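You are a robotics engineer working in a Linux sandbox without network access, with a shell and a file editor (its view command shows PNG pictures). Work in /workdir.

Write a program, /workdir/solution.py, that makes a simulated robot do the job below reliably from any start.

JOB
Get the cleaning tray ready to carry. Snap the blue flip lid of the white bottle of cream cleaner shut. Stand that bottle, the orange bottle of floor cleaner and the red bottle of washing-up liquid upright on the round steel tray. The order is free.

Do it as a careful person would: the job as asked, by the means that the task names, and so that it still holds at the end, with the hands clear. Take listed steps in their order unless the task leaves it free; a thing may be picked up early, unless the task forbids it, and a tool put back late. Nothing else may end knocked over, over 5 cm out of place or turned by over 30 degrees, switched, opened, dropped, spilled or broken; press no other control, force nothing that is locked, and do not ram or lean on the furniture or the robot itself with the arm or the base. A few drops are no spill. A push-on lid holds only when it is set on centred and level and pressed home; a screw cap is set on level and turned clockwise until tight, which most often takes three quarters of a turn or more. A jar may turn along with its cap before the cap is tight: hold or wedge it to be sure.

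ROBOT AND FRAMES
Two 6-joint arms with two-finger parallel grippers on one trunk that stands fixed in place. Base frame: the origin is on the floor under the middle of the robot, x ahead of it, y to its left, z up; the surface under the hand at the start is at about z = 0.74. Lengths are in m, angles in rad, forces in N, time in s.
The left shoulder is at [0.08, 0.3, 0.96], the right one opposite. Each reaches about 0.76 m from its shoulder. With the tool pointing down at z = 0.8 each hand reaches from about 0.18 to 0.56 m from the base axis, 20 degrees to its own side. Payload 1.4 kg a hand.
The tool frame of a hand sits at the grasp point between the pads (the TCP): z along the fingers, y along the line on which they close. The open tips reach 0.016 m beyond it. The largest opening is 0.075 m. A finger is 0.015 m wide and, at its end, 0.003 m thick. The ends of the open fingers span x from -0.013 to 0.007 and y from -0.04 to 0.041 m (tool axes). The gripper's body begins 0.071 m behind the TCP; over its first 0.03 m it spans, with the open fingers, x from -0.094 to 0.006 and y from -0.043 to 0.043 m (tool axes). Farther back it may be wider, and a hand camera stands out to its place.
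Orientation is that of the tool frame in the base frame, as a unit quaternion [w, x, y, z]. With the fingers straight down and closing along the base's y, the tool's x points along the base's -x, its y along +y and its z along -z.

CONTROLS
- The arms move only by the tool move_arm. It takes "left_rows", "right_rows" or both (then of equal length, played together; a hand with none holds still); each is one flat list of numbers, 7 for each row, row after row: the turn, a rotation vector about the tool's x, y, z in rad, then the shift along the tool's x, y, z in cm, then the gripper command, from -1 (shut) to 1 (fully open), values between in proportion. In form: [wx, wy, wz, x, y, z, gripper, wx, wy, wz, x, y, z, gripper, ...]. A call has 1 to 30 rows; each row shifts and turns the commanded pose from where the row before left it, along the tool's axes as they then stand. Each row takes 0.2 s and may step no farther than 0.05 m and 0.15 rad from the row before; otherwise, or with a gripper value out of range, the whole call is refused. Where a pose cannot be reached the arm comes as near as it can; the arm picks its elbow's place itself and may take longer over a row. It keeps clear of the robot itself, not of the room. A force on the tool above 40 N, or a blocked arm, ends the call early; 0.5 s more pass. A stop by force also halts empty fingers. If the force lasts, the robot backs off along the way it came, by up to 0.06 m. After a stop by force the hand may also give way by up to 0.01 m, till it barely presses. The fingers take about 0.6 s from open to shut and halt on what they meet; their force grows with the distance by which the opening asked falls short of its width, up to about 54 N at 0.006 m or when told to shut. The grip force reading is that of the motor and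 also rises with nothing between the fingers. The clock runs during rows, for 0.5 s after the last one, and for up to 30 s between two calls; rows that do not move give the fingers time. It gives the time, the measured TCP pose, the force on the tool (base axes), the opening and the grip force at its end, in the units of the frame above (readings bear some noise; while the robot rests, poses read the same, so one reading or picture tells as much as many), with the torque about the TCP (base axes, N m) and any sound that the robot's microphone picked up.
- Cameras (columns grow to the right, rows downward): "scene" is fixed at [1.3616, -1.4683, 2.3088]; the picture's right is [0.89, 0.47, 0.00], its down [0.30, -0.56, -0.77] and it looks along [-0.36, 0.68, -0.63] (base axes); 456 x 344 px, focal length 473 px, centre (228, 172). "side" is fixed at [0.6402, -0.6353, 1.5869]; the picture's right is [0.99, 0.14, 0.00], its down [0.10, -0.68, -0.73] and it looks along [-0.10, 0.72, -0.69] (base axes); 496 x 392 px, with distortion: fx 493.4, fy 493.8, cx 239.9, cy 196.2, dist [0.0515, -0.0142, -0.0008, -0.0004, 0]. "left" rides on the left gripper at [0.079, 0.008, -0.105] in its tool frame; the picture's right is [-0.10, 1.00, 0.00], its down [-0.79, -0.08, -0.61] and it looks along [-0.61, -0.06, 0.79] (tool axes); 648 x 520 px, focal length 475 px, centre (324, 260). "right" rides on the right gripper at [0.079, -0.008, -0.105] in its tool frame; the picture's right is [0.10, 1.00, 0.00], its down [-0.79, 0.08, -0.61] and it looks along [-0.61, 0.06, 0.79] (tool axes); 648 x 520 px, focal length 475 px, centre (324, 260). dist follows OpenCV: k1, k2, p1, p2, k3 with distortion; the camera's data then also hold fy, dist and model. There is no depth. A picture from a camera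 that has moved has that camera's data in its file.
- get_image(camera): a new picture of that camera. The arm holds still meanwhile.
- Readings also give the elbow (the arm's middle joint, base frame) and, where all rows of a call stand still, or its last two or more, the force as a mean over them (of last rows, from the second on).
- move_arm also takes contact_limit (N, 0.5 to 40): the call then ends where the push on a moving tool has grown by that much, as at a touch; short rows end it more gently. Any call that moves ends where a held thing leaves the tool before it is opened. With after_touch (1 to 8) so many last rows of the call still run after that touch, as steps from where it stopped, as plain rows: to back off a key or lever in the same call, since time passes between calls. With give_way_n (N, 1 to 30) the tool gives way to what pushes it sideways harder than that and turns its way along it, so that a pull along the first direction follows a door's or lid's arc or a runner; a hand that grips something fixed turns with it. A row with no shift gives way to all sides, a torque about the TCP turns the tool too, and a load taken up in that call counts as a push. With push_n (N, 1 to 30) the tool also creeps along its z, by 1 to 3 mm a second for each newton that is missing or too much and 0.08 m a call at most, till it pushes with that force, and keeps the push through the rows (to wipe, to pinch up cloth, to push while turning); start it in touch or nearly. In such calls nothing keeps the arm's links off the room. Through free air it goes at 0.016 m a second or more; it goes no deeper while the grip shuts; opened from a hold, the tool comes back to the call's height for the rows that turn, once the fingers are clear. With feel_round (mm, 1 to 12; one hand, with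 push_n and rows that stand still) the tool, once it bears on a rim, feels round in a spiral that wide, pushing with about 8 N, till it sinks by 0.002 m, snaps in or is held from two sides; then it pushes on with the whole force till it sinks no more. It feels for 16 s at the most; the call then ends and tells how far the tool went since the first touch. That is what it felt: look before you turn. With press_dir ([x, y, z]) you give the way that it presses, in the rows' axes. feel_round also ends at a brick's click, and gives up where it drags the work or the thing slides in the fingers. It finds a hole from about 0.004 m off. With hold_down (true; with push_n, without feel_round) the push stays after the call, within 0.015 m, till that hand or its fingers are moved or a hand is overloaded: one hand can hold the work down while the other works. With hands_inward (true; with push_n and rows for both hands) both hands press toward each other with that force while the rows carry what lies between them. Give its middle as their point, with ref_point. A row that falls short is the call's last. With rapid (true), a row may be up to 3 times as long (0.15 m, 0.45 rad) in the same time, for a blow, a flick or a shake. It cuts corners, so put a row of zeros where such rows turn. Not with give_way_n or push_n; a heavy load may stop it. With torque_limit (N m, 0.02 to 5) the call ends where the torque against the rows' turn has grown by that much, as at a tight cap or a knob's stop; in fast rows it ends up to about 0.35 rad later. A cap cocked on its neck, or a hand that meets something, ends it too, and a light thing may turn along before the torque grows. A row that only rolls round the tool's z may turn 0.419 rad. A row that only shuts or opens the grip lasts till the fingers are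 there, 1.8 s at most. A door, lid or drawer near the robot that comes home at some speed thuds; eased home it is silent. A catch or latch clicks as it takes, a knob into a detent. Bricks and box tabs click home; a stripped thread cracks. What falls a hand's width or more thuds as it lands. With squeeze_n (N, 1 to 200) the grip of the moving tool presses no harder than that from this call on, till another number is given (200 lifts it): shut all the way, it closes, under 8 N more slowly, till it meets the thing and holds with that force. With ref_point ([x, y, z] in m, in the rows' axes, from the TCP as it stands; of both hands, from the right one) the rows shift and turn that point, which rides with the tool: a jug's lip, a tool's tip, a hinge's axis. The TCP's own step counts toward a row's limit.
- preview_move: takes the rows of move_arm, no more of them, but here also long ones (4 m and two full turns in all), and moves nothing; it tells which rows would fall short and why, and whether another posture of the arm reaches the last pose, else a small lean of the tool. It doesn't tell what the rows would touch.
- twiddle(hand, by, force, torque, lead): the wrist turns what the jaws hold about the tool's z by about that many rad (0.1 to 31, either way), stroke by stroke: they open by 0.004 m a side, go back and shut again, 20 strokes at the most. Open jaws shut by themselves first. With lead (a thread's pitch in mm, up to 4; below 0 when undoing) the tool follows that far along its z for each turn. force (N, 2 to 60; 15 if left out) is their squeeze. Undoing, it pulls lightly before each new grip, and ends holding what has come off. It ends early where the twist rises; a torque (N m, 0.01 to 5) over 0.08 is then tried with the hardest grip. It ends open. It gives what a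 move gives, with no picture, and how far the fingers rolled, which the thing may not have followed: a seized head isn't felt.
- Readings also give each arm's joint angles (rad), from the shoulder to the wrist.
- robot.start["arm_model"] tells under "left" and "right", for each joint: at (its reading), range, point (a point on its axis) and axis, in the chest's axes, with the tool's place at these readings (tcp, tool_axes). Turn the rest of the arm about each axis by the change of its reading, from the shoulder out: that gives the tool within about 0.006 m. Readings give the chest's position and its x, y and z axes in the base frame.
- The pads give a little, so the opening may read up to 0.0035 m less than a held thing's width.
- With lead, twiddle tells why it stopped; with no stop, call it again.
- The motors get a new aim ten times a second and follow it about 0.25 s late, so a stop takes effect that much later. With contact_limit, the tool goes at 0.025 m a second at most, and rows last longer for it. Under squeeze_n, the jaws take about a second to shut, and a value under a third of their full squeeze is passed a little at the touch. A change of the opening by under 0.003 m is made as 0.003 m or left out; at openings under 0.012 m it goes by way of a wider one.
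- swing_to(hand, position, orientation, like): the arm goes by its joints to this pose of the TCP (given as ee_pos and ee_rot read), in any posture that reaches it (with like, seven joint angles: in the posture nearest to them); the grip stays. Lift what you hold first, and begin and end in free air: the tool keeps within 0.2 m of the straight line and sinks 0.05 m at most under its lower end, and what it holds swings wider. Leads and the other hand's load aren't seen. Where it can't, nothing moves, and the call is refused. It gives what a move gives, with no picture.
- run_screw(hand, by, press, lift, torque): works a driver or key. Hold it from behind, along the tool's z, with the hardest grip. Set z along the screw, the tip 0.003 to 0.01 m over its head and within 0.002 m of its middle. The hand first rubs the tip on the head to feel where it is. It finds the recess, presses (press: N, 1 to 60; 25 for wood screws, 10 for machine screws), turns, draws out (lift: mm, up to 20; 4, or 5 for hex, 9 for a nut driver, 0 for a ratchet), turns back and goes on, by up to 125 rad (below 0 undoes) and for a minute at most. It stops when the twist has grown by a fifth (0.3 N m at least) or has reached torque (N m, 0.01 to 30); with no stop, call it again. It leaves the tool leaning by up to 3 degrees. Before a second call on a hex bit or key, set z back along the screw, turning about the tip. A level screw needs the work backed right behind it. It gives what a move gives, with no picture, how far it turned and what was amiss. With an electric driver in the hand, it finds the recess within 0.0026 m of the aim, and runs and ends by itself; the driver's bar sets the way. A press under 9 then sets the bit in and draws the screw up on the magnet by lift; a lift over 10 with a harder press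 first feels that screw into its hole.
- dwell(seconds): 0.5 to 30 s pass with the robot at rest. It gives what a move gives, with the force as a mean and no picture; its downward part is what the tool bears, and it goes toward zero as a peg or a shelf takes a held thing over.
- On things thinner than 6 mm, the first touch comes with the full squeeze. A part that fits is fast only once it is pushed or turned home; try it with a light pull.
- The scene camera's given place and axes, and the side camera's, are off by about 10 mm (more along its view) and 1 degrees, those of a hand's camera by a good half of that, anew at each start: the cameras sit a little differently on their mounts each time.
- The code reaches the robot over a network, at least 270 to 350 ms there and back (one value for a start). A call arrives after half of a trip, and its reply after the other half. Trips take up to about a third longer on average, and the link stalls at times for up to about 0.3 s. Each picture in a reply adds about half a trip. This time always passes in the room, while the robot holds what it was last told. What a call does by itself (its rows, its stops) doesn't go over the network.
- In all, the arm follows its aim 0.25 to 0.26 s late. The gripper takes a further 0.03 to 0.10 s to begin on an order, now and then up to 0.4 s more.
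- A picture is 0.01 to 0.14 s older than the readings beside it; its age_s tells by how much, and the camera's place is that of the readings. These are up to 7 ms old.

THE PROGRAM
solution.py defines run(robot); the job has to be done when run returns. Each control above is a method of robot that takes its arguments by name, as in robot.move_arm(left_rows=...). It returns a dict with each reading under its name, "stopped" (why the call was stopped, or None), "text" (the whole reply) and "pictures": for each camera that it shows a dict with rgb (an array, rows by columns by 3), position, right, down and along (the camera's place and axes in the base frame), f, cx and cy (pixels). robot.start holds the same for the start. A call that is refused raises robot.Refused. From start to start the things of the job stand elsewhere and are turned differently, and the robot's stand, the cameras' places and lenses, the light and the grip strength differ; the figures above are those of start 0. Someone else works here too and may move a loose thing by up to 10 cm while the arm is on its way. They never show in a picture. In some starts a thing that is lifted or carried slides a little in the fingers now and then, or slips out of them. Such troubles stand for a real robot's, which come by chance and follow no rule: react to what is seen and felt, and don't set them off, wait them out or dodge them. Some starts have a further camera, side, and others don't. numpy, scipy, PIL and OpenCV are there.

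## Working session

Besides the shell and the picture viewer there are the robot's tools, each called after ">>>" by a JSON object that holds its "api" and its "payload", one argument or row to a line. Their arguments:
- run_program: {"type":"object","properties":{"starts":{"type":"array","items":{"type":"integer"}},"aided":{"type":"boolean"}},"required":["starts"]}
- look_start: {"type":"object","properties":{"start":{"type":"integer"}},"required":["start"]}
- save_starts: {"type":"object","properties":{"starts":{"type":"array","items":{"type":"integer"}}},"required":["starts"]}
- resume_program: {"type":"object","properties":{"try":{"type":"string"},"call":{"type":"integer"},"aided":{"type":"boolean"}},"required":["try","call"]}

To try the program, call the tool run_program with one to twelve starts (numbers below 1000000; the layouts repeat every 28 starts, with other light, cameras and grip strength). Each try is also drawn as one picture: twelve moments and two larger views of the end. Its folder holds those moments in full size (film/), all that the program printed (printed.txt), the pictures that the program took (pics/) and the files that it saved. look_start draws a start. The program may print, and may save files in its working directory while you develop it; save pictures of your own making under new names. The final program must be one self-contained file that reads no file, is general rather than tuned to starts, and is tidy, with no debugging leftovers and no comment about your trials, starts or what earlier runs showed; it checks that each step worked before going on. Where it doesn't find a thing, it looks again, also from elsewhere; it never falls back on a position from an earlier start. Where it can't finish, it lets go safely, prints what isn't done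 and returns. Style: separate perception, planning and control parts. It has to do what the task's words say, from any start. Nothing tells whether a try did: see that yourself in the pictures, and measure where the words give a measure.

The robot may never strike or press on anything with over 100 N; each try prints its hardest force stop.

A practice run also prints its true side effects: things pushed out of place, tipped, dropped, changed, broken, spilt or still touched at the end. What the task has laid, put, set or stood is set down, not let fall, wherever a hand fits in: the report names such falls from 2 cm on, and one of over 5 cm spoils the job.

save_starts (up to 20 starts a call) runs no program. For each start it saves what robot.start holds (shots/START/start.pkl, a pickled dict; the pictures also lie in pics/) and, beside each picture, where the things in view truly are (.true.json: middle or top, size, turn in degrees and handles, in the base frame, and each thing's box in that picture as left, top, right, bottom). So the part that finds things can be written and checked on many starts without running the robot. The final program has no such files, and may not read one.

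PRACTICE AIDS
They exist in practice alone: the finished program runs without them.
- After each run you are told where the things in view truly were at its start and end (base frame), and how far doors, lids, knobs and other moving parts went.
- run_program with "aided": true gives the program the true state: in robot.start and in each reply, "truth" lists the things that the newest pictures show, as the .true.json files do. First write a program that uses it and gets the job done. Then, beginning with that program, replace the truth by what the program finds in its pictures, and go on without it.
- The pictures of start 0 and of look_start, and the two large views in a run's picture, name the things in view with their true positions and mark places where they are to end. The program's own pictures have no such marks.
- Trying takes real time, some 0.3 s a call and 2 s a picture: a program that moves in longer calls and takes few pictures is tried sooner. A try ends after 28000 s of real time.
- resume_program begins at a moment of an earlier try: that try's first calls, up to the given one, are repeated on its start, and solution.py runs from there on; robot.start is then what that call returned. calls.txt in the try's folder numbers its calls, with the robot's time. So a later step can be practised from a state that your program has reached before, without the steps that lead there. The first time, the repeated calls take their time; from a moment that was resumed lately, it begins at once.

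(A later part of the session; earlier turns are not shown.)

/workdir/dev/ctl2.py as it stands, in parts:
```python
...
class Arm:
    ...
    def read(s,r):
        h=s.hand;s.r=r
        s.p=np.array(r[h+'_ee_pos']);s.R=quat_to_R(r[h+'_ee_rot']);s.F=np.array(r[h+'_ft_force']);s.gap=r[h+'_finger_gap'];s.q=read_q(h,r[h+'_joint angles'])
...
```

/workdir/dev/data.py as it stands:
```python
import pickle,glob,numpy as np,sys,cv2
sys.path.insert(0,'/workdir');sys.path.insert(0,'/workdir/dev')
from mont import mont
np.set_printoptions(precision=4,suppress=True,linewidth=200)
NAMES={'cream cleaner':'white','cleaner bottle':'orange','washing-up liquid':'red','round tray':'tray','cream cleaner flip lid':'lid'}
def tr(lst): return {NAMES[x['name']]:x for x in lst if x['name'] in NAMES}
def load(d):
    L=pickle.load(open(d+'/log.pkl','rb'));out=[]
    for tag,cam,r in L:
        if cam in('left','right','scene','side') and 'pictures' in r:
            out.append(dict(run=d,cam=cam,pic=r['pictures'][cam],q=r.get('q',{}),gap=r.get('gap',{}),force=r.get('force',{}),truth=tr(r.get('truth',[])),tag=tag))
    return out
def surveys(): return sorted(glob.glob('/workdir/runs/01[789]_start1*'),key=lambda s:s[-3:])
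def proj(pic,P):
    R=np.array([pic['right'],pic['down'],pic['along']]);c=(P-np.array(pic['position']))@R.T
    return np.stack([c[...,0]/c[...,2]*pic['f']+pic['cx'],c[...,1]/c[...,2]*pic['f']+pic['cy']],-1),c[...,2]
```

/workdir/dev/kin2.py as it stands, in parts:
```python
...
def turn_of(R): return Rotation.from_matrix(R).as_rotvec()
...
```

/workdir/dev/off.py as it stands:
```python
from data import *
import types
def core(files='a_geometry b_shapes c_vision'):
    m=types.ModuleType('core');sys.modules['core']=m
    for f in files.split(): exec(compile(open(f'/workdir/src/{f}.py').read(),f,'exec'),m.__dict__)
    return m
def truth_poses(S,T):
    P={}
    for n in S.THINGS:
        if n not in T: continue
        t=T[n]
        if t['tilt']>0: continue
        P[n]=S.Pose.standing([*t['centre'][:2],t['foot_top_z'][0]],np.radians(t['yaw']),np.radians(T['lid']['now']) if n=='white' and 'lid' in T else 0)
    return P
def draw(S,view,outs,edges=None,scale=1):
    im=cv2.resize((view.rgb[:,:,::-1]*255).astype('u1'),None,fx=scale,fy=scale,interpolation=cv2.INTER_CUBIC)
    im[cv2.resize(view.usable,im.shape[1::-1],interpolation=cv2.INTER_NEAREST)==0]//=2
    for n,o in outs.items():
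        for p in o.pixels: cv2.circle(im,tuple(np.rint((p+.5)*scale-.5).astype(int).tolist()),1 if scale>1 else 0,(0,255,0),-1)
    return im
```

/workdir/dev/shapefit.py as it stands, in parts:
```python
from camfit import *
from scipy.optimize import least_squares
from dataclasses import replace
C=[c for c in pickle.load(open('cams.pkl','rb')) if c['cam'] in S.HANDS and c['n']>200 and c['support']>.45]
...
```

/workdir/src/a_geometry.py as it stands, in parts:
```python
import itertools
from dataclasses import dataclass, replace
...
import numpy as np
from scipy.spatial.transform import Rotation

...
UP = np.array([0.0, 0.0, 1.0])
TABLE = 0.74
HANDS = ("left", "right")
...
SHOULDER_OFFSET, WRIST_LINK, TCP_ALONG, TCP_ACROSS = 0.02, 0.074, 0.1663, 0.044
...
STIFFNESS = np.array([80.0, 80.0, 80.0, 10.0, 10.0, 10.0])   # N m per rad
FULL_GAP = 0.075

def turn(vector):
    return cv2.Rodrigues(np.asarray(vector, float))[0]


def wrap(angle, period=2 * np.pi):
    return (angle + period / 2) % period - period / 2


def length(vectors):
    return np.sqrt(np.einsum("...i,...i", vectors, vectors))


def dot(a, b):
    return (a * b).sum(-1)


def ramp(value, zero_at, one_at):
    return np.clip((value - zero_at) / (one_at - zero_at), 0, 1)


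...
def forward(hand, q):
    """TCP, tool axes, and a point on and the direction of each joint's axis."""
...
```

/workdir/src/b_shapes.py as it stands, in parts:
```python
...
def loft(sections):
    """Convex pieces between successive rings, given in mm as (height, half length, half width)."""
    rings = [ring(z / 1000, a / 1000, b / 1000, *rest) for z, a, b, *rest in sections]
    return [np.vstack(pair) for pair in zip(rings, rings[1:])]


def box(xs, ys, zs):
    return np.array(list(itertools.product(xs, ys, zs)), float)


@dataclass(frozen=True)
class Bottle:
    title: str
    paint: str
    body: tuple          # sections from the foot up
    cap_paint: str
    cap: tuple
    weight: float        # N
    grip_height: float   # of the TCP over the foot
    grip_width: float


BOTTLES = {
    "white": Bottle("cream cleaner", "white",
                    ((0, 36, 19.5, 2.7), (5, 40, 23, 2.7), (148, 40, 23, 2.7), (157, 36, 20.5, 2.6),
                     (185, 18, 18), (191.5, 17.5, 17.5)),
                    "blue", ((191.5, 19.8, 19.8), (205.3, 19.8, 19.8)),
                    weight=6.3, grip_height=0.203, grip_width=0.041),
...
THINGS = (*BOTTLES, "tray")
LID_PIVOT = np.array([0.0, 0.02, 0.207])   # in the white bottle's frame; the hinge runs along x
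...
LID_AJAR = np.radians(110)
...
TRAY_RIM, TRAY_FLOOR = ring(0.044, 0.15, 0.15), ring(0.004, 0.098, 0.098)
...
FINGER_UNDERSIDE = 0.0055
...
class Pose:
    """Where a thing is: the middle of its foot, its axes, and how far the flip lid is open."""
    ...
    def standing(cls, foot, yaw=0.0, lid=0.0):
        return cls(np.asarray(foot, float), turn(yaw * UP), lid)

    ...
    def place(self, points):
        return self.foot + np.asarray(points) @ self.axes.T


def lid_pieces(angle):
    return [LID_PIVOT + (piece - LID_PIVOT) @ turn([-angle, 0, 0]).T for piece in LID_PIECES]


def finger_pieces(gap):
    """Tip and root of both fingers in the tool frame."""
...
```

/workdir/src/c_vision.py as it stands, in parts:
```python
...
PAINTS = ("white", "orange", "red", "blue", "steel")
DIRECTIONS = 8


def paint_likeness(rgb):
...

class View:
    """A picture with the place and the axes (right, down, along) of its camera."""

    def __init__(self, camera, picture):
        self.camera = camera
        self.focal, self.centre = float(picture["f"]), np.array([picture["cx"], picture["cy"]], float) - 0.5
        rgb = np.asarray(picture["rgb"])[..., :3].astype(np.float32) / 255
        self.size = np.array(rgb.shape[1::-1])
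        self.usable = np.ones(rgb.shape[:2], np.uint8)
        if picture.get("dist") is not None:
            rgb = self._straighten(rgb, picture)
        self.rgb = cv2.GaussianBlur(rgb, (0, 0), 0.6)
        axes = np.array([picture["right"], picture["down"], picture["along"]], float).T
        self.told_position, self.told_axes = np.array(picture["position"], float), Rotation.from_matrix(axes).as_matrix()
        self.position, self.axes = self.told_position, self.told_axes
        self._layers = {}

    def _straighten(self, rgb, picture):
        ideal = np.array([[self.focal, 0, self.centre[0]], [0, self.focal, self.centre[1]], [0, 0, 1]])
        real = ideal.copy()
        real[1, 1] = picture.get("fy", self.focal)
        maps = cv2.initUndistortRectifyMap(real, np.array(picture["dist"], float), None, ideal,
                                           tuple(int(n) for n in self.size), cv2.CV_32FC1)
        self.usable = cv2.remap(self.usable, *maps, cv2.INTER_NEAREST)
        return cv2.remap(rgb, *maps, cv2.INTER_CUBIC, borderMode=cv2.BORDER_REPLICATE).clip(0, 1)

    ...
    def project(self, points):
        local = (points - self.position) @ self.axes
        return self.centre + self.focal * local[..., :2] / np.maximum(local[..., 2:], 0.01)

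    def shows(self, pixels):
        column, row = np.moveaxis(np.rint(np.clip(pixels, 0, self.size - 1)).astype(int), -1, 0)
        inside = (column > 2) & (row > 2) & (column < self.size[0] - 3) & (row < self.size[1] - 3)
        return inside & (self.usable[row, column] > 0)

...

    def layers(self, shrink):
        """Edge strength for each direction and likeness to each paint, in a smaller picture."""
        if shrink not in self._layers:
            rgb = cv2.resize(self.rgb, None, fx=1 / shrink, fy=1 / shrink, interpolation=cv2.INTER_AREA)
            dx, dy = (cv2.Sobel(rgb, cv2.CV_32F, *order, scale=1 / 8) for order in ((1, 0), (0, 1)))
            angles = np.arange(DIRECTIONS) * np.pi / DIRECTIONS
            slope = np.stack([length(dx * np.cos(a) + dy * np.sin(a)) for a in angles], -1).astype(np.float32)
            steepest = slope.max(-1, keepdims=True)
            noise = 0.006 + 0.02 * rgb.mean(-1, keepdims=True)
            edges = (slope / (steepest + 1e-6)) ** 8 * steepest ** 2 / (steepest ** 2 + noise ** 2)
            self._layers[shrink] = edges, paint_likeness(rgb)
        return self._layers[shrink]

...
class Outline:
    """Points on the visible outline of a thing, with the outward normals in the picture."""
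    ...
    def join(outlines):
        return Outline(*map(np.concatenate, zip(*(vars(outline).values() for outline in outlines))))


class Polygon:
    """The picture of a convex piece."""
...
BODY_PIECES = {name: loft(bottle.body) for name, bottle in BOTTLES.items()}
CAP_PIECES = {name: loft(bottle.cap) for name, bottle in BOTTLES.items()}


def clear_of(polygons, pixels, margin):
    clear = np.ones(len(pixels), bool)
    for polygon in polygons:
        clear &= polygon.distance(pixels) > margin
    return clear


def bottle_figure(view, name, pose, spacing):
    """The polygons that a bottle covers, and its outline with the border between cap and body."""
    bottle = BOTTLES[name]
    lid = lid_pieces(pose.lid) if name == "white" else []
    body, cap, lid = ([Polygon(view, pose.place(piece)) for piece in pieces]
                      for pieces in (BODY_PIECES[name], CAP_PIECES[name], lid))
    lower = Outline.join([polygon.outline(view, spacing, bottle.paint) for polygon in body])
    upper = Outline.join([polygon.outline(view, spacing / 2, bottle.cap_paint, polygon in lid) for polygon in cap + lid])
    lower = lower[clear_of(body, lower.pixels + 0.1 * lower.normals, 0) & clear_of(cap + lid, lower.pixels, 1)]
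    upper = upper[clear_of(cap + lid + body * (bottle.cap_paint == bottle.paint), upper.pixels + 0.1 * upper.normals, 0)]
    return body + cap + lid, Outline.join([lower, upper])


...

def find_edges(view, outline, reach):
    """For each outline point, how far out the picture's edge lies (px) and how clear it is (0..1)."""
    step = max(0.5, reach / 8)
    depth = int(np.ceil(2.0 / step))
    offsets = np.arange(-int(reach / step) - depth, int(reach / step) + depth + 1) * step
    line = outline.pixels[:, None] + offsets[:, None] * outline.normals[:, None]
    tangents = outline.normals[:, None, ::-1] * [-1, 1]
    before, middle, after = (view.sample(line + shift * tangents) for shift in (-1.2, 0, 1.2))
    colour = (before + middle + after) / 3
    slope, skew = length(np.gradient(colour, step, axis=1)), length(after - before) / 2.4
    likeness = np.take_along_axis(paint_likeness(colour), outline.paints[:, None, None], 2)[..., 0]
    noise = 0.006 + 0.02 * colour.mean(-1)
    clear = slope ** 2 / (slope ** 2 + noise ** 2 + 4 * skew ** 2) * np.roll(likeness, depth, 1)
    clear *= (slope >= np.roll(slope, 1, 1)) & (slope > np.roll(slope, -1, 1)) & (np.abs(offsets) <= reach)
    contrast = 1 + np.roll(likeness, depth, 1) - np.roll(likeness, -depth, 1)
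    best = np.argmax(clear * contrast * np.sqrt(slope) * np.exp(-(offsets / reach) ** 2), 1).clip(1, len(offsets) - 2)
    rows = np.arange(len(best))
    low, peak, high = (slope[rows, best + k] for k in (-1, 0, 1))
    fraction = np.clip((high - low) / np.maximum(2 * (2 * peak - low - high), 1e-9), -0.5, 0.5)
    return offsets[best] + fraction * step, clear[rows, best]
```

```bash
cd /workdir/src; python - <<'E'
s=open('c_vision.py').read()
a=s.index('def bottle_figure');b=s.index('def find_edges')
s=s[:a]+'''def figure(view, name, pose, spacing):
    """The polygons that a thing covers, and its outline with a point about every so many metres."""
    step = max(2.0, spacing * view.focal / max(view.depth(pose.place(MIDDLE[name])), 0.25))
    if name == "tray":
        return [], Outline.join([Polygon(view, pose.place(circle)).outline(view, 1.5 * step, "steel")
                                 for circle in (TRAY_RIM, TRAY_FLOOR)])
    bottle = BOTTLES[name]
    lid = lid_pieces(pose.lid) if name == "white" else []
    body, cap, lid = ([Polygon(view, pose.place(piece)) for piece in pieces]
                      for pieces in (BODY_PIECES[name], CAP_PIECES[name], lid))
    top = cap + lid
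    lower = Outline.join([polygon.outline(view, step, bottle.paint) for polygon in body])
    upper = Outline.join([polygon.outline(view, step / 2, bottle.cap_paint, polygon in lid) for polygon in top])
    lower = lower[clear_of(body, lower.pixels + 0.1 * lower.normals, 0) & clear_of(top, lower.pixels, 1)]
    alike = top + body if bottle.cap_paint == bottle.paint else top
    upper = upper[clear_of(alike, upper.pixels + 0.1 * upper.normals, 0)]
    return body + top, Outline.join([lower, upper])


def behind_tray_wall(view, tray, points):
    rim = tray.foot[2] + TRAY_RIM[0, 2]
    share = (rim - points[:, 2]) / np.maximum(view.position[2] - points[:, 2], 1e-3)
    crossing = points + share[:, None] * (view.position - points)
    inside, crosses_inside = (length((p - tray.foot)[:, :2]) < TRAY_RIM[0, 0] for p in (points, crossing))
    return (points[:, 2] < rim - 0.002) & (inside != crosses_inside)


def outlines(view, poses, spacing=0.006):
    """The outline of each thing in the picture, less what the other things or the robot hide."""
    figures = {name: figure(view, name, pose, spacing) for name, pose in poses.items()
               if view.may_show(pose.place(MIDDLE[name]), 0.16)}
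    found = {}
    for name, (_, outline) in figures.items():
        outline = outline[view.shows(outline.pixels) & (view.depth(outline.points) > 0.05)]
        away = length(((outline.points if name == "tray" else poses[name].foot) - view.position)[..., :2])
        seen = np.ones(len(outline), bool)
        if "tray" in poses:
            seen &= ~behind_tray_wall(view, poses["tray"], outline.points)
        for other, (polygons, _) in figures.items():
            if other != name:
                in_front = away < length((poses[other].foot - view.position)[:2])
                seen &= in_front | clear_of(polygons, outline.pixels, 2.5)
        if seen.sum() >= 8:
            found[name] = outline[seen]
    return found


'''+s[b:]
s=s.replace('''CAP_PIECES = {name: loft(bottle.cap) for name, bottle in BOTTLES.items()}
''','''CAP_PIECES = {name: loft(bottle.cap) for name, bottle in BOTTLES.items()}
MIDDLE = {name: UP * (0.12 if name in BOTTLES else 0.02) for name in THINGS}
''')
s=s.replace('''    def shows(self, pixels):''','''    def may_show(self, point, radius):
        local = (point - self.position) @ self.axes
        half = np.maximum(self.centre, self.size - self.centre) / self.focal
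        return local[2] > 0 and bool(np.all(np.abs(local[:2]) - half * local[2] < radius * np.hypot(1, half)))

    def shows(self, pixels):''')
s=s.replace('''    def __init__(self, camera, picture):
        self.camera = camera
''','''    def __init__(self, camera, picture, arms):
        self.camera, self.arms = camera, arms
''')
s=s.replace('''        self.usable = np.ones(rgb.shape[:2], np.uint8)
''','''        self.filled = np.ones(rgb.shape[:2], np.uint8)
''').replace("self.usable = cv2.remap(self.usable,","self.filled = cv2.remap(self.filled,").replace('''        self._layers = {}
''','''        self.usable = self.filled
        self.slack = np.zeros(7)   # this picture's own shift and turn of the hand, and swelling of outlines
        self._layers = {}
''')
s=s.replace('''    def layers(self, shrink):''','''    def shrink_for(self, depth, grain):
        """The factor that makes a pixel about as large as the grain (m) at that depth."""
        return min((1, 2, 3, 4, 6, 8), key=lambda k: abs(np.log(k * max(depth, 0.1) / (grain * self.focal))))

    def layers(self, shrink):''')
s=s.replace('''class View:
''','''@dataclass(frozen=True)
class ArmState:
    joints: np.ndarray
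    gap: float
    load: float


class View:
''')
s+='''

def best_shift(view, outline, span, rolls=(0.0,)):
    """The shift (within the span, px) and roll that lay an outline best on the picture, as normal offsets."""
    depth = np.median(view.depth(outline.points))
    shrink = max(view.shrink_for(depth, 0.003), view.shrink_for(view.focal, span / 20))
    steps = shrink * np.arange(-np.ceil(span / shrink), np.ceil(span / shrink) + 1)
    shifts = np.stack(np.meshgrid(steps, steps), -1).reshape(-1, 1, 2)
    sparse = outline[::len(outline) // 200 + 1]
    middle = outline.pixels.mean(0)
    best = (-np.inf,)
    for roll in rolls:
        spin = turn(roll * UP)[:2, :2]
        pixels = middle + (sparse.pixels - middle) @ spin.T + shifts
        evidence = view.evidence(pixels, sparse.normals @ spin.T, sparse.paints, shrink)
        score = ((evidence - CHANCE) * view.shows(pixels)).mean(1) - 0.04 * (length(shifts[:, 0]) / span) ** 2
        if score.max() > best[0]:
            best = score.max(), (outline.pixels - middle) @ (spin - np.eye(2)).T + shifts[score.argmax()]
    return dot(best[1], outline.normals), ramp(best[0], 0.05, 0.25), shrink


def scan_table(views, name, guesses, low, high, tolerance):
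    """Slides each guessed pose over a patch of the table. Gives the best pose and its score."""
    step, tile = 0.006, 25
    xs, ys = (np.arange(low[k], high[k] + step, step) for k in (0, 1))
    places = np.stack([*np.meshgrid(xs, ys, indexing="ij"), np.zeros((len(xs), len(ys)))], -1)
    scores = np.zeros((len(views), len(guesses), len(xs), len(ys)), np.float32)
    for (v, view), i, j in itertools.product(enumerate(views), range(0, len(xs), tile), range(0, len(ys), tile)):
        patch = places[i:i + tile, j:j + tile]
        centre = patch.mean((0, 1))
        middle = centre + guesses[0].place(MIDDLE[name])
        if not view.may_show(middle, 0.15):
            continue
        shrink = view.shrink_for(view.depth(middle), step)
        if name in BOTTLES and not paint_near(view, middle, BOTTLES[name].hallmark, shrink):
            continue
        for g, guess in enumerate(guesses):
            outline = figure(view, name, replace(guess, foot=guess.foot + centre), 0.013)[1]
            pixels = view.project(outline.points + (patch - centre)[:, :, None])
            evidence = view.evidence(pixels, outline.normals, outline.paints, shrink)
            scores[v, g, i:i + tile, j:j + tile] = ((evidence - CHANCE) * view.shows(pixels)).mean(-1)
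    reach = int(round(tolerance / step))
    disc = cv2.getStructuringElement(cv2.MORPH_ELLIPSE, (2 * reach + 1,) * 2)
    total = np.array([[cv2.dilate(layer, disc) for layer in layers] for layers in scores]).sum(0)
    total += 0.1 * scores.sum(0)
    g, i, j = np.unravel_index(total.argmax(), total.shape)
    return replace(guesses[g], foot=guesses[g].foot + places[i, j]), total[g, i, j]


def paint_near(view, point, paint, shrink):
    likeness = view.layers(shrink)[1][..., PAINTS.index(paint)]
    radius = 0.22 * view.focal / max(view.depth(point), 0.1)
    (left, top), (right, bottom) = ((view.project(point) + [[-radius], [radius]]) / shrink).clip(0, 1e4).astype(int)
    return np.count_nonzero(likeness[top:bottom, left:right] > 0.5) > 5


def find_mount(views):
    """Where a hand's camera really sits (place and axes in the tool frame), from its open fingertips."""
    view = views[0]
    state = view.arms[view.camera]
    tcp, axes = forward(view.camera, state.joints)[:2]
    view.position, view.axes = told = (view.told_position - tcp) @ axes, axes.T @ view.told_axes
    brightest = np.log(np.max([other.rgb.max(-1) for other in views], 0) + 0.04)
    background = np.full(brightest.shape, 255, np.uint8)
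    for piece in finger_pieces(state.gap):
        cv2.fillConvexPoly(background, np.rint(Polygon(view, piece).corners * 16).astype(np.int32), 0, cv2.LINE_AA, 4)
    tips = np.array([[FINGER_UNDERSIDE, side * (state.gap / 2 + 0.0015), TIP_REACH] for side in (-1, 1)])
    seen, span = view.project(tips), 60
    for tip, (column, row) in zip(seen, np.rint(seen).astype(int)):
        wedge = background[row - 12:row + 30, column - 22:column + 22].astype(np.float32)
        area = brightest[row - 12 - span:row + 30 + span, column - 22 - span:column + 22 + span]
        tip += np.array(cv2.minMaxLoc(cv2.matchTemplate(area, wedge, cv2.TM_CCOEFF_NORMED))[3]) - span

    def misfit(error):
        view.position, view.axes = told[0] + error[:3], turn(error[3:]) @ told[1]
        return np.r_[(view.project(tips) - seen).ravel() / 0.8, error[:3] / 0.005, error[3:] / 0.009]

    error = least_squares(misfit, np.zeros(6)).x
    return error if length(misfit(error)) < 6 else None
'''
s=s.replace('DIRECTIONS = 8\n','DIRECTIONS = 8\nCHANCE = 0.2   # the evidence that an outline point finds at a wrong place\n')
open('c_vision.py','w').write(s)
s=open('a_geometry.py').read()
s=s.replace('from scipy.spatial','from scipy.optimize import least_squares\nfrom scipy.spatial').replace('FULL_GAP = 0.075','FULL_GAP, TIP_REACH = 0.075, 0.016')
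s=s.replace('''def wrap(''','''def turn_of(matrix):
    return Rotation.from_matrix(matrix).as_rotvec()


def wrap(''')
open('a_geometry.py','w').write(s)
s=open('b_shapes.py').read()
s=s.replace('''    grip_width: float
''','''    grip_width: float

    @property
    def hallmark(self):
        return self.cap_paint if self.paint == "white" else self.paint
''')
s+='''

def tool_spheres(gap):
    """Spheres (x, y, z, radius in the tool frame) that cover the hand. The fingertips come first."""
    spheres = []
    for x, y, z, radius in ((0.0, 0.0, 0.009, 0.007), (-0.002, 0.0, -0.008, 0.009), (-0.017, 0.001, -0.012, 0.011),
                            (-0.007, 0.006, -0.028, 0.013), (-0.035, 0.005, -0.03, 0.014),
                            (-0.009, 0.012, -0.05, 0.017), (-0.042, 0.012, -0.05, 0.02), (-0.076, 0.012, -0.053, 0.02)):
        spheres += [(x, side * (gap / 2 + y), z, radius) for side in (-1, 1)]
    spheres += [(x, y, -0.075, 0.022) for x in (-0.013, -0.075) for y in (-0.032, 0, 0.032)]
    spheres += [(-TCP_ACROSS, 0, z, 0.038) for z in (-0.1, -0.135, -0.17)]
    spheres += [(0.005, 0, -0.105, 0.016), (0.03, 0, -0.105, 0.018), (0.055, 0, -0.105, 0.018), (0.079, 0, -0.108, 0.028)]
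    return np.array(spheres)


def arm_spheres(hand, joints, gap):
    """Centres and radii of spheres that cover a hand and its arm."""
    tcp, axes, points, _ = forward(hand, joints)
    tool = tool_spheres(gap)
    shoulder, elbow, wrist, hub = (points[..., k, None, :] for k in (1, 2, 3, 4))
    links = [start + np.linspace(0, 1, count + 1)[1:, None] * (end - start)
             for start, end, count in ((shoulder, elbow, 6), (elbow, wrist, 6), (wrist, hub, 2))]
    centres = np.concatenate([tcp[..., None, :] + tool[:, :3] @ np.swapaxes(axes, -1, -2), *links], -2)
    return centres, np.r_[tool[:, 3], [0.045] * 12, [0.04] * 2]
'''
open('b_shapes.py','w').write(s)
E
cat > d_belief.py <<'E'


# ======================================================================================
# Perception: where things are
# ======================================================================================

def about(point):
    """Takes a shift and a turn about the point to the same motion told about the origin."""
    change = np.eye(6)
    change[:3, 3:] = np.cross(point, np.eye(3)).T
    return change


def spread(shift, rise, tilt, yaw, lid=0.0):
    """Standard deviations of a pose (m and degrees)."""
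    return np.r_[shift, shift, rise, np.radians([tilt, tilt, yaw, lid])] + 1e-5


JUST_FOUND = spread(0.015, 0.002, 0.3, 15, 5)
DRIFT = spread(0.001, 0, 0, 1, 1)
SET_DOWN = spread(0.005, 0.002, 2, 4, 2)
IN_HAND = spread(0.008, 0.008, 2.5, 4, 2)


class Belief:
    """The things' poses and the errors of cameras and hands, kept by an iterated Kalman filter."""

    CAMERA_SPREAD = np.r_[[0.008] * 3, [0.011] * 3]
    HAND_SPREAD = np.r_[[0.025] * 6, 0.04, [0.003] * 3]
    HAND_SLACK = np.r_[[0.0022] * 3, [0.008] * 3, 0.3]
    CAMERA_SLACK = np.r_[[0.0002] * 3, [0.0002] * 3, 0.3]

    def __init__(self, fixed_cameras):
        spreads = {**dict.fromkeys(fixed_cameras, self.CAMERA_SPREAD), **dict.fromkeys(HANDS, self.HAND_SPREAD),
                   **dict.fromkeys(THINGS, JUST_FOUND)}
        ends = np.cumsum([len(values) for values in spreads.values()])
        self.block = {key: slice(end - len(spreads[key]), end) for key, end in zip(spreads, ends)}
        self.covariance = np.diag(np.concatenate(list(spreads.values())) ** 2)
        self.errors = np.zeros(ends[-1])
        self.mounts = {hand: np.zeros(6) for hand in HANDS}
        self.poses = {}
        self.support, self.sight = {}, {}

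    def copy(self):
        twin = copy.copy(self)
        twin.covariance, twin.errors, twin.poses = self.covariance.copy(), self.errors.copy(), dict(self.poses)
        return twin

    def put(self, name, pose, deviations):
        block = self.block[name]
        self.poses[name] = pose
        self.covariance[block] = self.covariance[:, block] = 0
        self.covariance[block, block] = np.diag(deviations ** 2)

    def loosen(self, name, deviations):
        self.covariance[self.block[name], self.block[name]] += np.diag(deviations ** 2)

    def deviation(self, name):
        return np.sqrt(np.diag(self.covariance)[self.block[name]])

    # -- cameras and hands

    @staticmethod
    def _hand_model(hand, state):
        """Shift and turn of a tool at its TCP: the usual sag, and what each unknown error adds."""
        tcp, axes, points, directions = forward(hand, state.joints)
        model = np.zeros((6, 10))
        model[:3, :6], model[3:, :6] = 0.2 * np.cross(directions, tcp - points).T, directions.T
        model[3:, 6] = directions[1] * (length((points[3] - points[0])[:2]) - 0.2)
        model[:3, 7:] = axes
        return 0.06 * model[:, 6], model

    def hand_error(self, hand, state, slack=np.zeros(7)):
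        sag, model = self._hand_model(hand, state)
        return sag + model @ self.errors[self.block[hand]] + slack[:6]

    def aim(self, view):
        """Sets a view's camera to its believed pose. Gives how that moves with its errors and with its slack."""
        if view.camera in HANDS:
            state, mount = view.arms[view.camera], self.mounts[view.camera]
            pivot, axes = forward(view.camera, state.joints)[:2]
            error, model = self.hand_error(view.camera, state, view.slack), self._hand_model(view.camera, state)[1]
            offset, turned = view.told_position + axes @ mount[:3] - pivot, turn(axes @ mount[3:]) @ view.told_axes
        else:
            pivot, offset, turned = view.told_position, np.zeros(3), view.told_axes
            error, model = self.errors[self.block[view.camera]] + view.slack[:6], np.eye(6)
        view.position, view.axes = pivot + error[:3] + turn(error[3:]) @ offset, turn(error[3:]) @ turned
        return about(pivot) @ model, about(pivot)

    def mask_robot(self, view):
        self.aim(view)
        covered = np.zeros_like(view.filled)
        for hand, state in view.arms.items():
            if hand == view.camera:
                tcp, axes = forward(hand, state.joints)[:2]
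                error = self.hand_error(hand, state, view.slack)
                for piece in finger_pieces(state.gap) + [box((-0.094, 0.007), (-0.06, 0.06), (-0.085, -0.058))]:
                    corners = Polygon(view, tcp + error[:3] + piece @ (turn(error[3:]) @ axes).T).corners
                    cv2.fillConvexPoly(covered, np.rint(corners).astype(np.int32), 1)
                    cv2.polylines(covered, [np.rint(corners).astype(np.int32)], True, 1, 13)
                continue
            centres, radii = arm_spheres(hand, state.joints, state.gap)
            for pixel, depth, radius in zip(view.project(centres), view.depth(centres), radii):
                if depth > 0.08:
                    size = int((radius + 0.004) * view.focal / depth)
                    cv2.circle(covered, tuple(int(n) for n in pixel), size, 1, -1)
        view.usable = view.filled & (1 - covered)

    # -- fitting

    def _slack_spread(self, view):
        return self.HAND_SLACK if view.camera in HANDS else self.CAMERA_SLACK

    def _slopes(self, view, name, outline, own, size):
        """How far (px) each outline point moves outward per unit of each unknown."""
        local = (outline.points - view.position) @ view.axes
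        pull = np.c_[outline.normals, -dot(outline.normals, local[:, :2]) / local[:, 2]]
        pull = pull * (view.focal / local[:, 2:]) @ view.axes.T
        wrench = np.c_[pull, np.cross(outline.points, pull)]
        pose, (by_error, by_slack) = self.poses[name], self.aim(view)
        on_hinge = np.cross(outline.points - pose.place(LID_PIVOT), pull) @ -pose.axes[:, 0]
        slopes = np.zeros((len(outline), size))
        slopes[:, self.block[name]] = np.c_[wrench @ about(pose.foot), on_hinge * outline.on_lid]
        slopes[:, self.block[view.camera]] = -wrench @ by_error
        slopes[:, own] = np.c_[-wrench @ by_slack, np.full(len(outline), name != "tray")]
        return slopes

    def _move(self, views, step):
        self.errors += step[:len(self.errors)]
        for name, pose in self.poses.items():
            change = step[self.block[name]]
            self.poses[name] = Pose(pose.foot + change[:3], turn(change[3:6]) @ pose.axes,
                                    max(0.0, pose.lid + change[6]))
        for view, slack in zip(views, step[len(self.errors):].reshape(-1, 7)):
            view.slack = view.slack + slack
            self.aim(view)

    def _measure(self, view, stage, own, covariance):
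        """For each thing in a view: slopes, offsets to the picture, weights, and the offsets' grain (px)."""
        seen = outlines(view, self.poses)
        slopes = {name: self._slopes(view, name, outline, own, len(covariance)) for name, outline in seen.items()}
        doubt = {name: np.sqrt(dot(rows @ covariance, rows).max()) for name, rows in slopes.items()}
        if stage == "camera" and seen:
            rolls = np.radians([-5, -2.5, 0, 2.5, 5]) if self.deviation(view.camera)[5] > 0.02 else [0.0]
            joined = best_shift(view, Outline.join(list(seen.values())), min(3 * min(doubt.values()) + 2, 90), rolls)
            parts = np.split(joined[0], np.cumsum([len(outline) for outline in seen.values()]))
        for k, (name, outline) in enumerate(seen.items()):
            if stage == "camera":
                offsets, weights, grain = parts[k], 0.05 * joined[1], 2 * joined[2]
            elif stage == "thing":
                offsets, weights, shrink = best_shift(view, outline, np.clip(3 * doubt[name], 4, 60))
                weights, grain = 0.2 * weights, shrink
            else:
                scale = view.focal / np.median(view.depth(outline.points))
                reach = stage * max(1.0, scale / 900)
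                offsets, weights = find_edges(view, outline, reach)
                offsets = offsets - view.slack[6] * (name != "tray")
                grain = np.hypot(max(0.5, reach / 4), 0.0004 * scale)
            yield name, slopes[name], offsets, weights * np.ones(len(outline)), grain

    def fit(self, views, stages=("camera", "thing", 6, 4, 3, 2.5)):
        """Takes in new pictures: shifts whole pictures, then single things, then snaps outlines to edges."""
        size = len(self.errors)
        for view in views:
            view.slack = np.zeros(7)
            self.mask_robot(view)
        covariance = block_diag(self.covariance, *(np.diag(self._slack_spread(view) ** 2) for view in views))
        prior, moved = np.linalg.inv(covariance), np.zeros(len(covariance))
        for stage in stages:
            found = [item for k, view in enumerate(views)
                     for item in self._measure(view, stage, slice(size + 7 * k, size + 7 * k + 7), covariance)]
            if not found:
                break
            slopes, offsets, weights = (np.concatenate([item[k] for item in found]) for k in (1, 2, 3))
            grain = np.concatenate([np.full(len(item[2]), item[4]) for item in found])
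            step = np.zeros(len(prior))
            for leniency in (4, 2, 1, 1):
                trust = 0.2 * weights / (grain ** 2 + ((offsets - slopes @ step) / leniency) ** 2)
                information = prior + slopes.T @ (slopes * trust[:, None])
                step = np.linalg.solve(information, slopes.T @ (trust * offsets) - prior @ moved)
            moved += step
            self._move(views, step)
            covariance = np.linalg.inv(information)
        self.covariance = covariance[:size, :size]
        self.sight = {name: sum(len(item[2]) for item in found if item[0] == name) for name in self.poses}
        self.support = {name: sum(np.sum(weights * (np.abs(offsets - rows @ step) < 2 * grain))
                                  for other, rows, offsets, weights, grain in found if other == name) / max(count, 1)
                        for name, count in self.sight.items()}

    # -- searching

    def search(self, views, name, low, high, tolerance, turns=6):
        """The likeliest standing pose of a thing in a patch of the table, and its score."""
        for view in views:
            self.mask_robot(view)
        lid = self.poses[name].lid if name in self.poses else LID_AJAR * (name == "white")
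        halves = 2 if lid > 0.3 else 1
        yaws = np.arange(turns * halves) * np.pi / turns if name in BOTTLES else [0.0]
        return scan_table(views, name, [Pose.standing(TABLE * UP, yaw, lid) for yaw in yaws], low, high, tolerance)
E
sed -i 's/^import itertools/import copy\nimport itertools/; s/^from scipy.optimize/from scipy.linalg import block_diag\nfrom scipy.optimize/' a_geometry.py
cd ../dev; cat > t8.py <<'E'
from off import *
import time,json
S=core('a_geometry b_shapes c_vision d_belief')
def mk(e): return S.View(e['cam'],e['pic'],{h:S.ArmState(e['q'][h],e['gap'][h],0) for h in S.HANDS})
for d in surveys()[int(sys.argv[1])::int(sys.argv[2])]:
    V=load(d);T={}
    for v in V: T.update(v['truth'])
    P=truth_poses(S,T);views=[mk(e) for e in V];row=d[-3:];t0=time.time()
    B=S.Belief(['scene','side'])
    for cams in(['scene'],['side']):
      row+=' || '
      for n in S.THINGS:
        p,sc=B.search([v for v in views if v.camera in cams],n,(.05,-.7),(1.,.9),.02,3)
        err=np.linalg.norm(p.foot-P[n].foot);row+=f" {n[0]} {sc:.2f} {err*1000:3.0f}{'*' if err>.06 else ' '}"
    print(row,round(time.time()-t0,1),flush=True)
E
export OMP_NUM_THREADS=1; (python t8.py 0 2 > /tmp/o1 2>&1 & python t8.py 1 2 >/tmp/o2 2>&1; wait); sort /tmp/o1 /tmp/o2
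```

```text
112 ||  w 0.36  29  o 0.46  31  r 0.32  27  t 0.61  33  ||  w 0.33  12  o 0.50   2  r 0.32   6  t 0.66   6  3.0
113 ||  w 0.43  23  o 0.66  23  r 0.52  18  t 0.69  20  ||  w 0.46  28  o 0.68  17  r 0.56  10  t 0.77  16  6.1
114 ||  w 0.61  33  o 0.65  30  r 0.56  36  t 0.38 750* ||  w 0.63  47  o 0.59  47  r 0.37  53  t 0.62  48  5.0
115 ||  w 0.52  19  o 0.65  11  r 0.53  11  t 0.63   8  ||  w 0.13 298* o 0.29 243* r 0.11 146* t 0.70  21  4.5
116 ||  w 0.46  44  o 0.47  45  r 0.44  40  t 0.44 791* ||  w 0.52  28  o 0.45  45  r 0.49  39  t 0.61  43  4.8
117 ||  w 0.30  11  o 0.39 341* r 0.50   5  t 0.70   5  ||  w 0.32   8  o 0.54   3  r 0.43   6  t 0.70   9  4.8
118 ||  w 0.29   2  o 0.56   4  r 0.47  11  t 0.64  12  ||  w 0.42   7  o 0.52   4  r 0.61   8  t 0.77   5  4.3
119 ||  w 0.54   9  o 0.52 763* r 0.53  12  t 0.76  18  ||  w 0.32   4  o 0.47 229* r 0.35   8  t 0.64   6  5.1
120 ||  w 0.19  21  o 0.46  28  r 0.10  26  t 0.69  34  ||  w 0.47  13  o 0.57  11  r 0.46  11  t 0.41  14  3.8
121 ||  w 0.42  14  o 0.59  13  r 0.34  16  t 0.62  10  ||  w 0.48   6  o 0.46   5  r 0.25  11  t 0.70   6  4.3
122 ||  w 0.40  11  o 0.59  16  r 0.43  17  t 0.63  15  ||  w 0.50  11  o 0.58   7  r 0.48   6  t 0.69   2  4.7
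123 ||  w 0.25  59  o 0.61  53  r 0.41  41  t 0.61  63* ||  w 0.49  19  o 0.69  19  r 0.42  21  t 0.65   9  4.8
124 ||  w 0.47  20  o 0.52 655* r 0.47  26  t 0.47  18  ||  w 0.30   1  o 0.59   4  r 0.50   6  t 0.64   4  5.3
125 ||  w 0.44  46  o 0.46 759* r 0.38  47  t 0.34  43  ||  w 0.53  10  o 0.43   8  r 0.38   8  t 0.36 892* 5.0
126 ||  w 0.37   9  o 0.62   7  r 0.39  13  t 0.69  12  ||  w 0.27  11  o 0.67  26  r 0.38  25  t 0.58  26  3.6
127 ||  w 0.36  27  o 0.38  11  r 0.39  18  t 0.66  21  ||  w 0.44   6  o 0.42  19  r 0.54  26  t 0.44  12  4.7
128 ||  w 0.39  69* o 0.54  52  r 0.37  39  t 0.66  65* ||  w 0.35  10  o 0.31  10  r 0.46  12  t 0.66   5  4.3
129 ||  w 0.27  12  o 0.43  17  r 0.56  16  t 0.37 579* ||  w 0.00 726* o 0.61  23  r 0.41  26  t 0.64   8  4.0
130 ||  w 0.46  16  o 0.36 452* r 0.26  33  t 0.65  25  ||  w 0.54   3  o 0.63   8  r 0.56   5  t 0.71   6  4.5
131 ||  w 0.20   4  o 0.62  16  r 0.38   9  t 0.62   4  ||  w 0.27   4  o 0.49   7  r 0.22   6  t 0.70   5  4.4
132 ||  w 0.46  12  o 0.68  14  r 0.47  17  t 0.77  14  ||  w 0.47   8  o 0.65   9  r 0.41   9  t 0.76   5  5.5
133 ||  w 0.46  34  o 0.65  34  r 0.56  25  t 0.74  13  ||  w 0.24   7  o 0.57   7  r 0.38  15  t 0.65   6  5.5
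134 ||  w 0.21  28  o 0.55  45  r 0.34  49  t 0.59  40  ||  w 0.57   9  o 0.50   8  r 0.43   3  t 0.72   5  5.4
135 ||  w 0.36   6  o 0.48  16  r 0.57  20  t 0.68  22  ||  w 0.33   6  o 0.50   4  r 0.49   1  t 0.78   6  4.8
136 ||  w 0.49   8  o 0.42  11  r 0.43   4  t 0.73   4  ||  w 0.50   3  o 0.37 363* r 0.22   5  t 0.73   3  4.1
137 ||  w 0.45  50  o 0.48  26  r 0.55  14  t 0.57  14  ||  w 0.25  10  o 0.56  16  r 0.47  13  t 0.62   7  4.5
138 ||  w 0.31  27  o 0.44  25  r 0.23  27  t 0.74  29  ||  w 0.20  14  o 0.20   1  r 0.18   6  t 0.68   3  3.3
139 ||  w 0.54  33  o 0.59  35  r 0.38  44  t 0.66  25  ||  w 0.42   9  o 0.54   9  r 0.33  20  t 0.39 1023* 5.5
```

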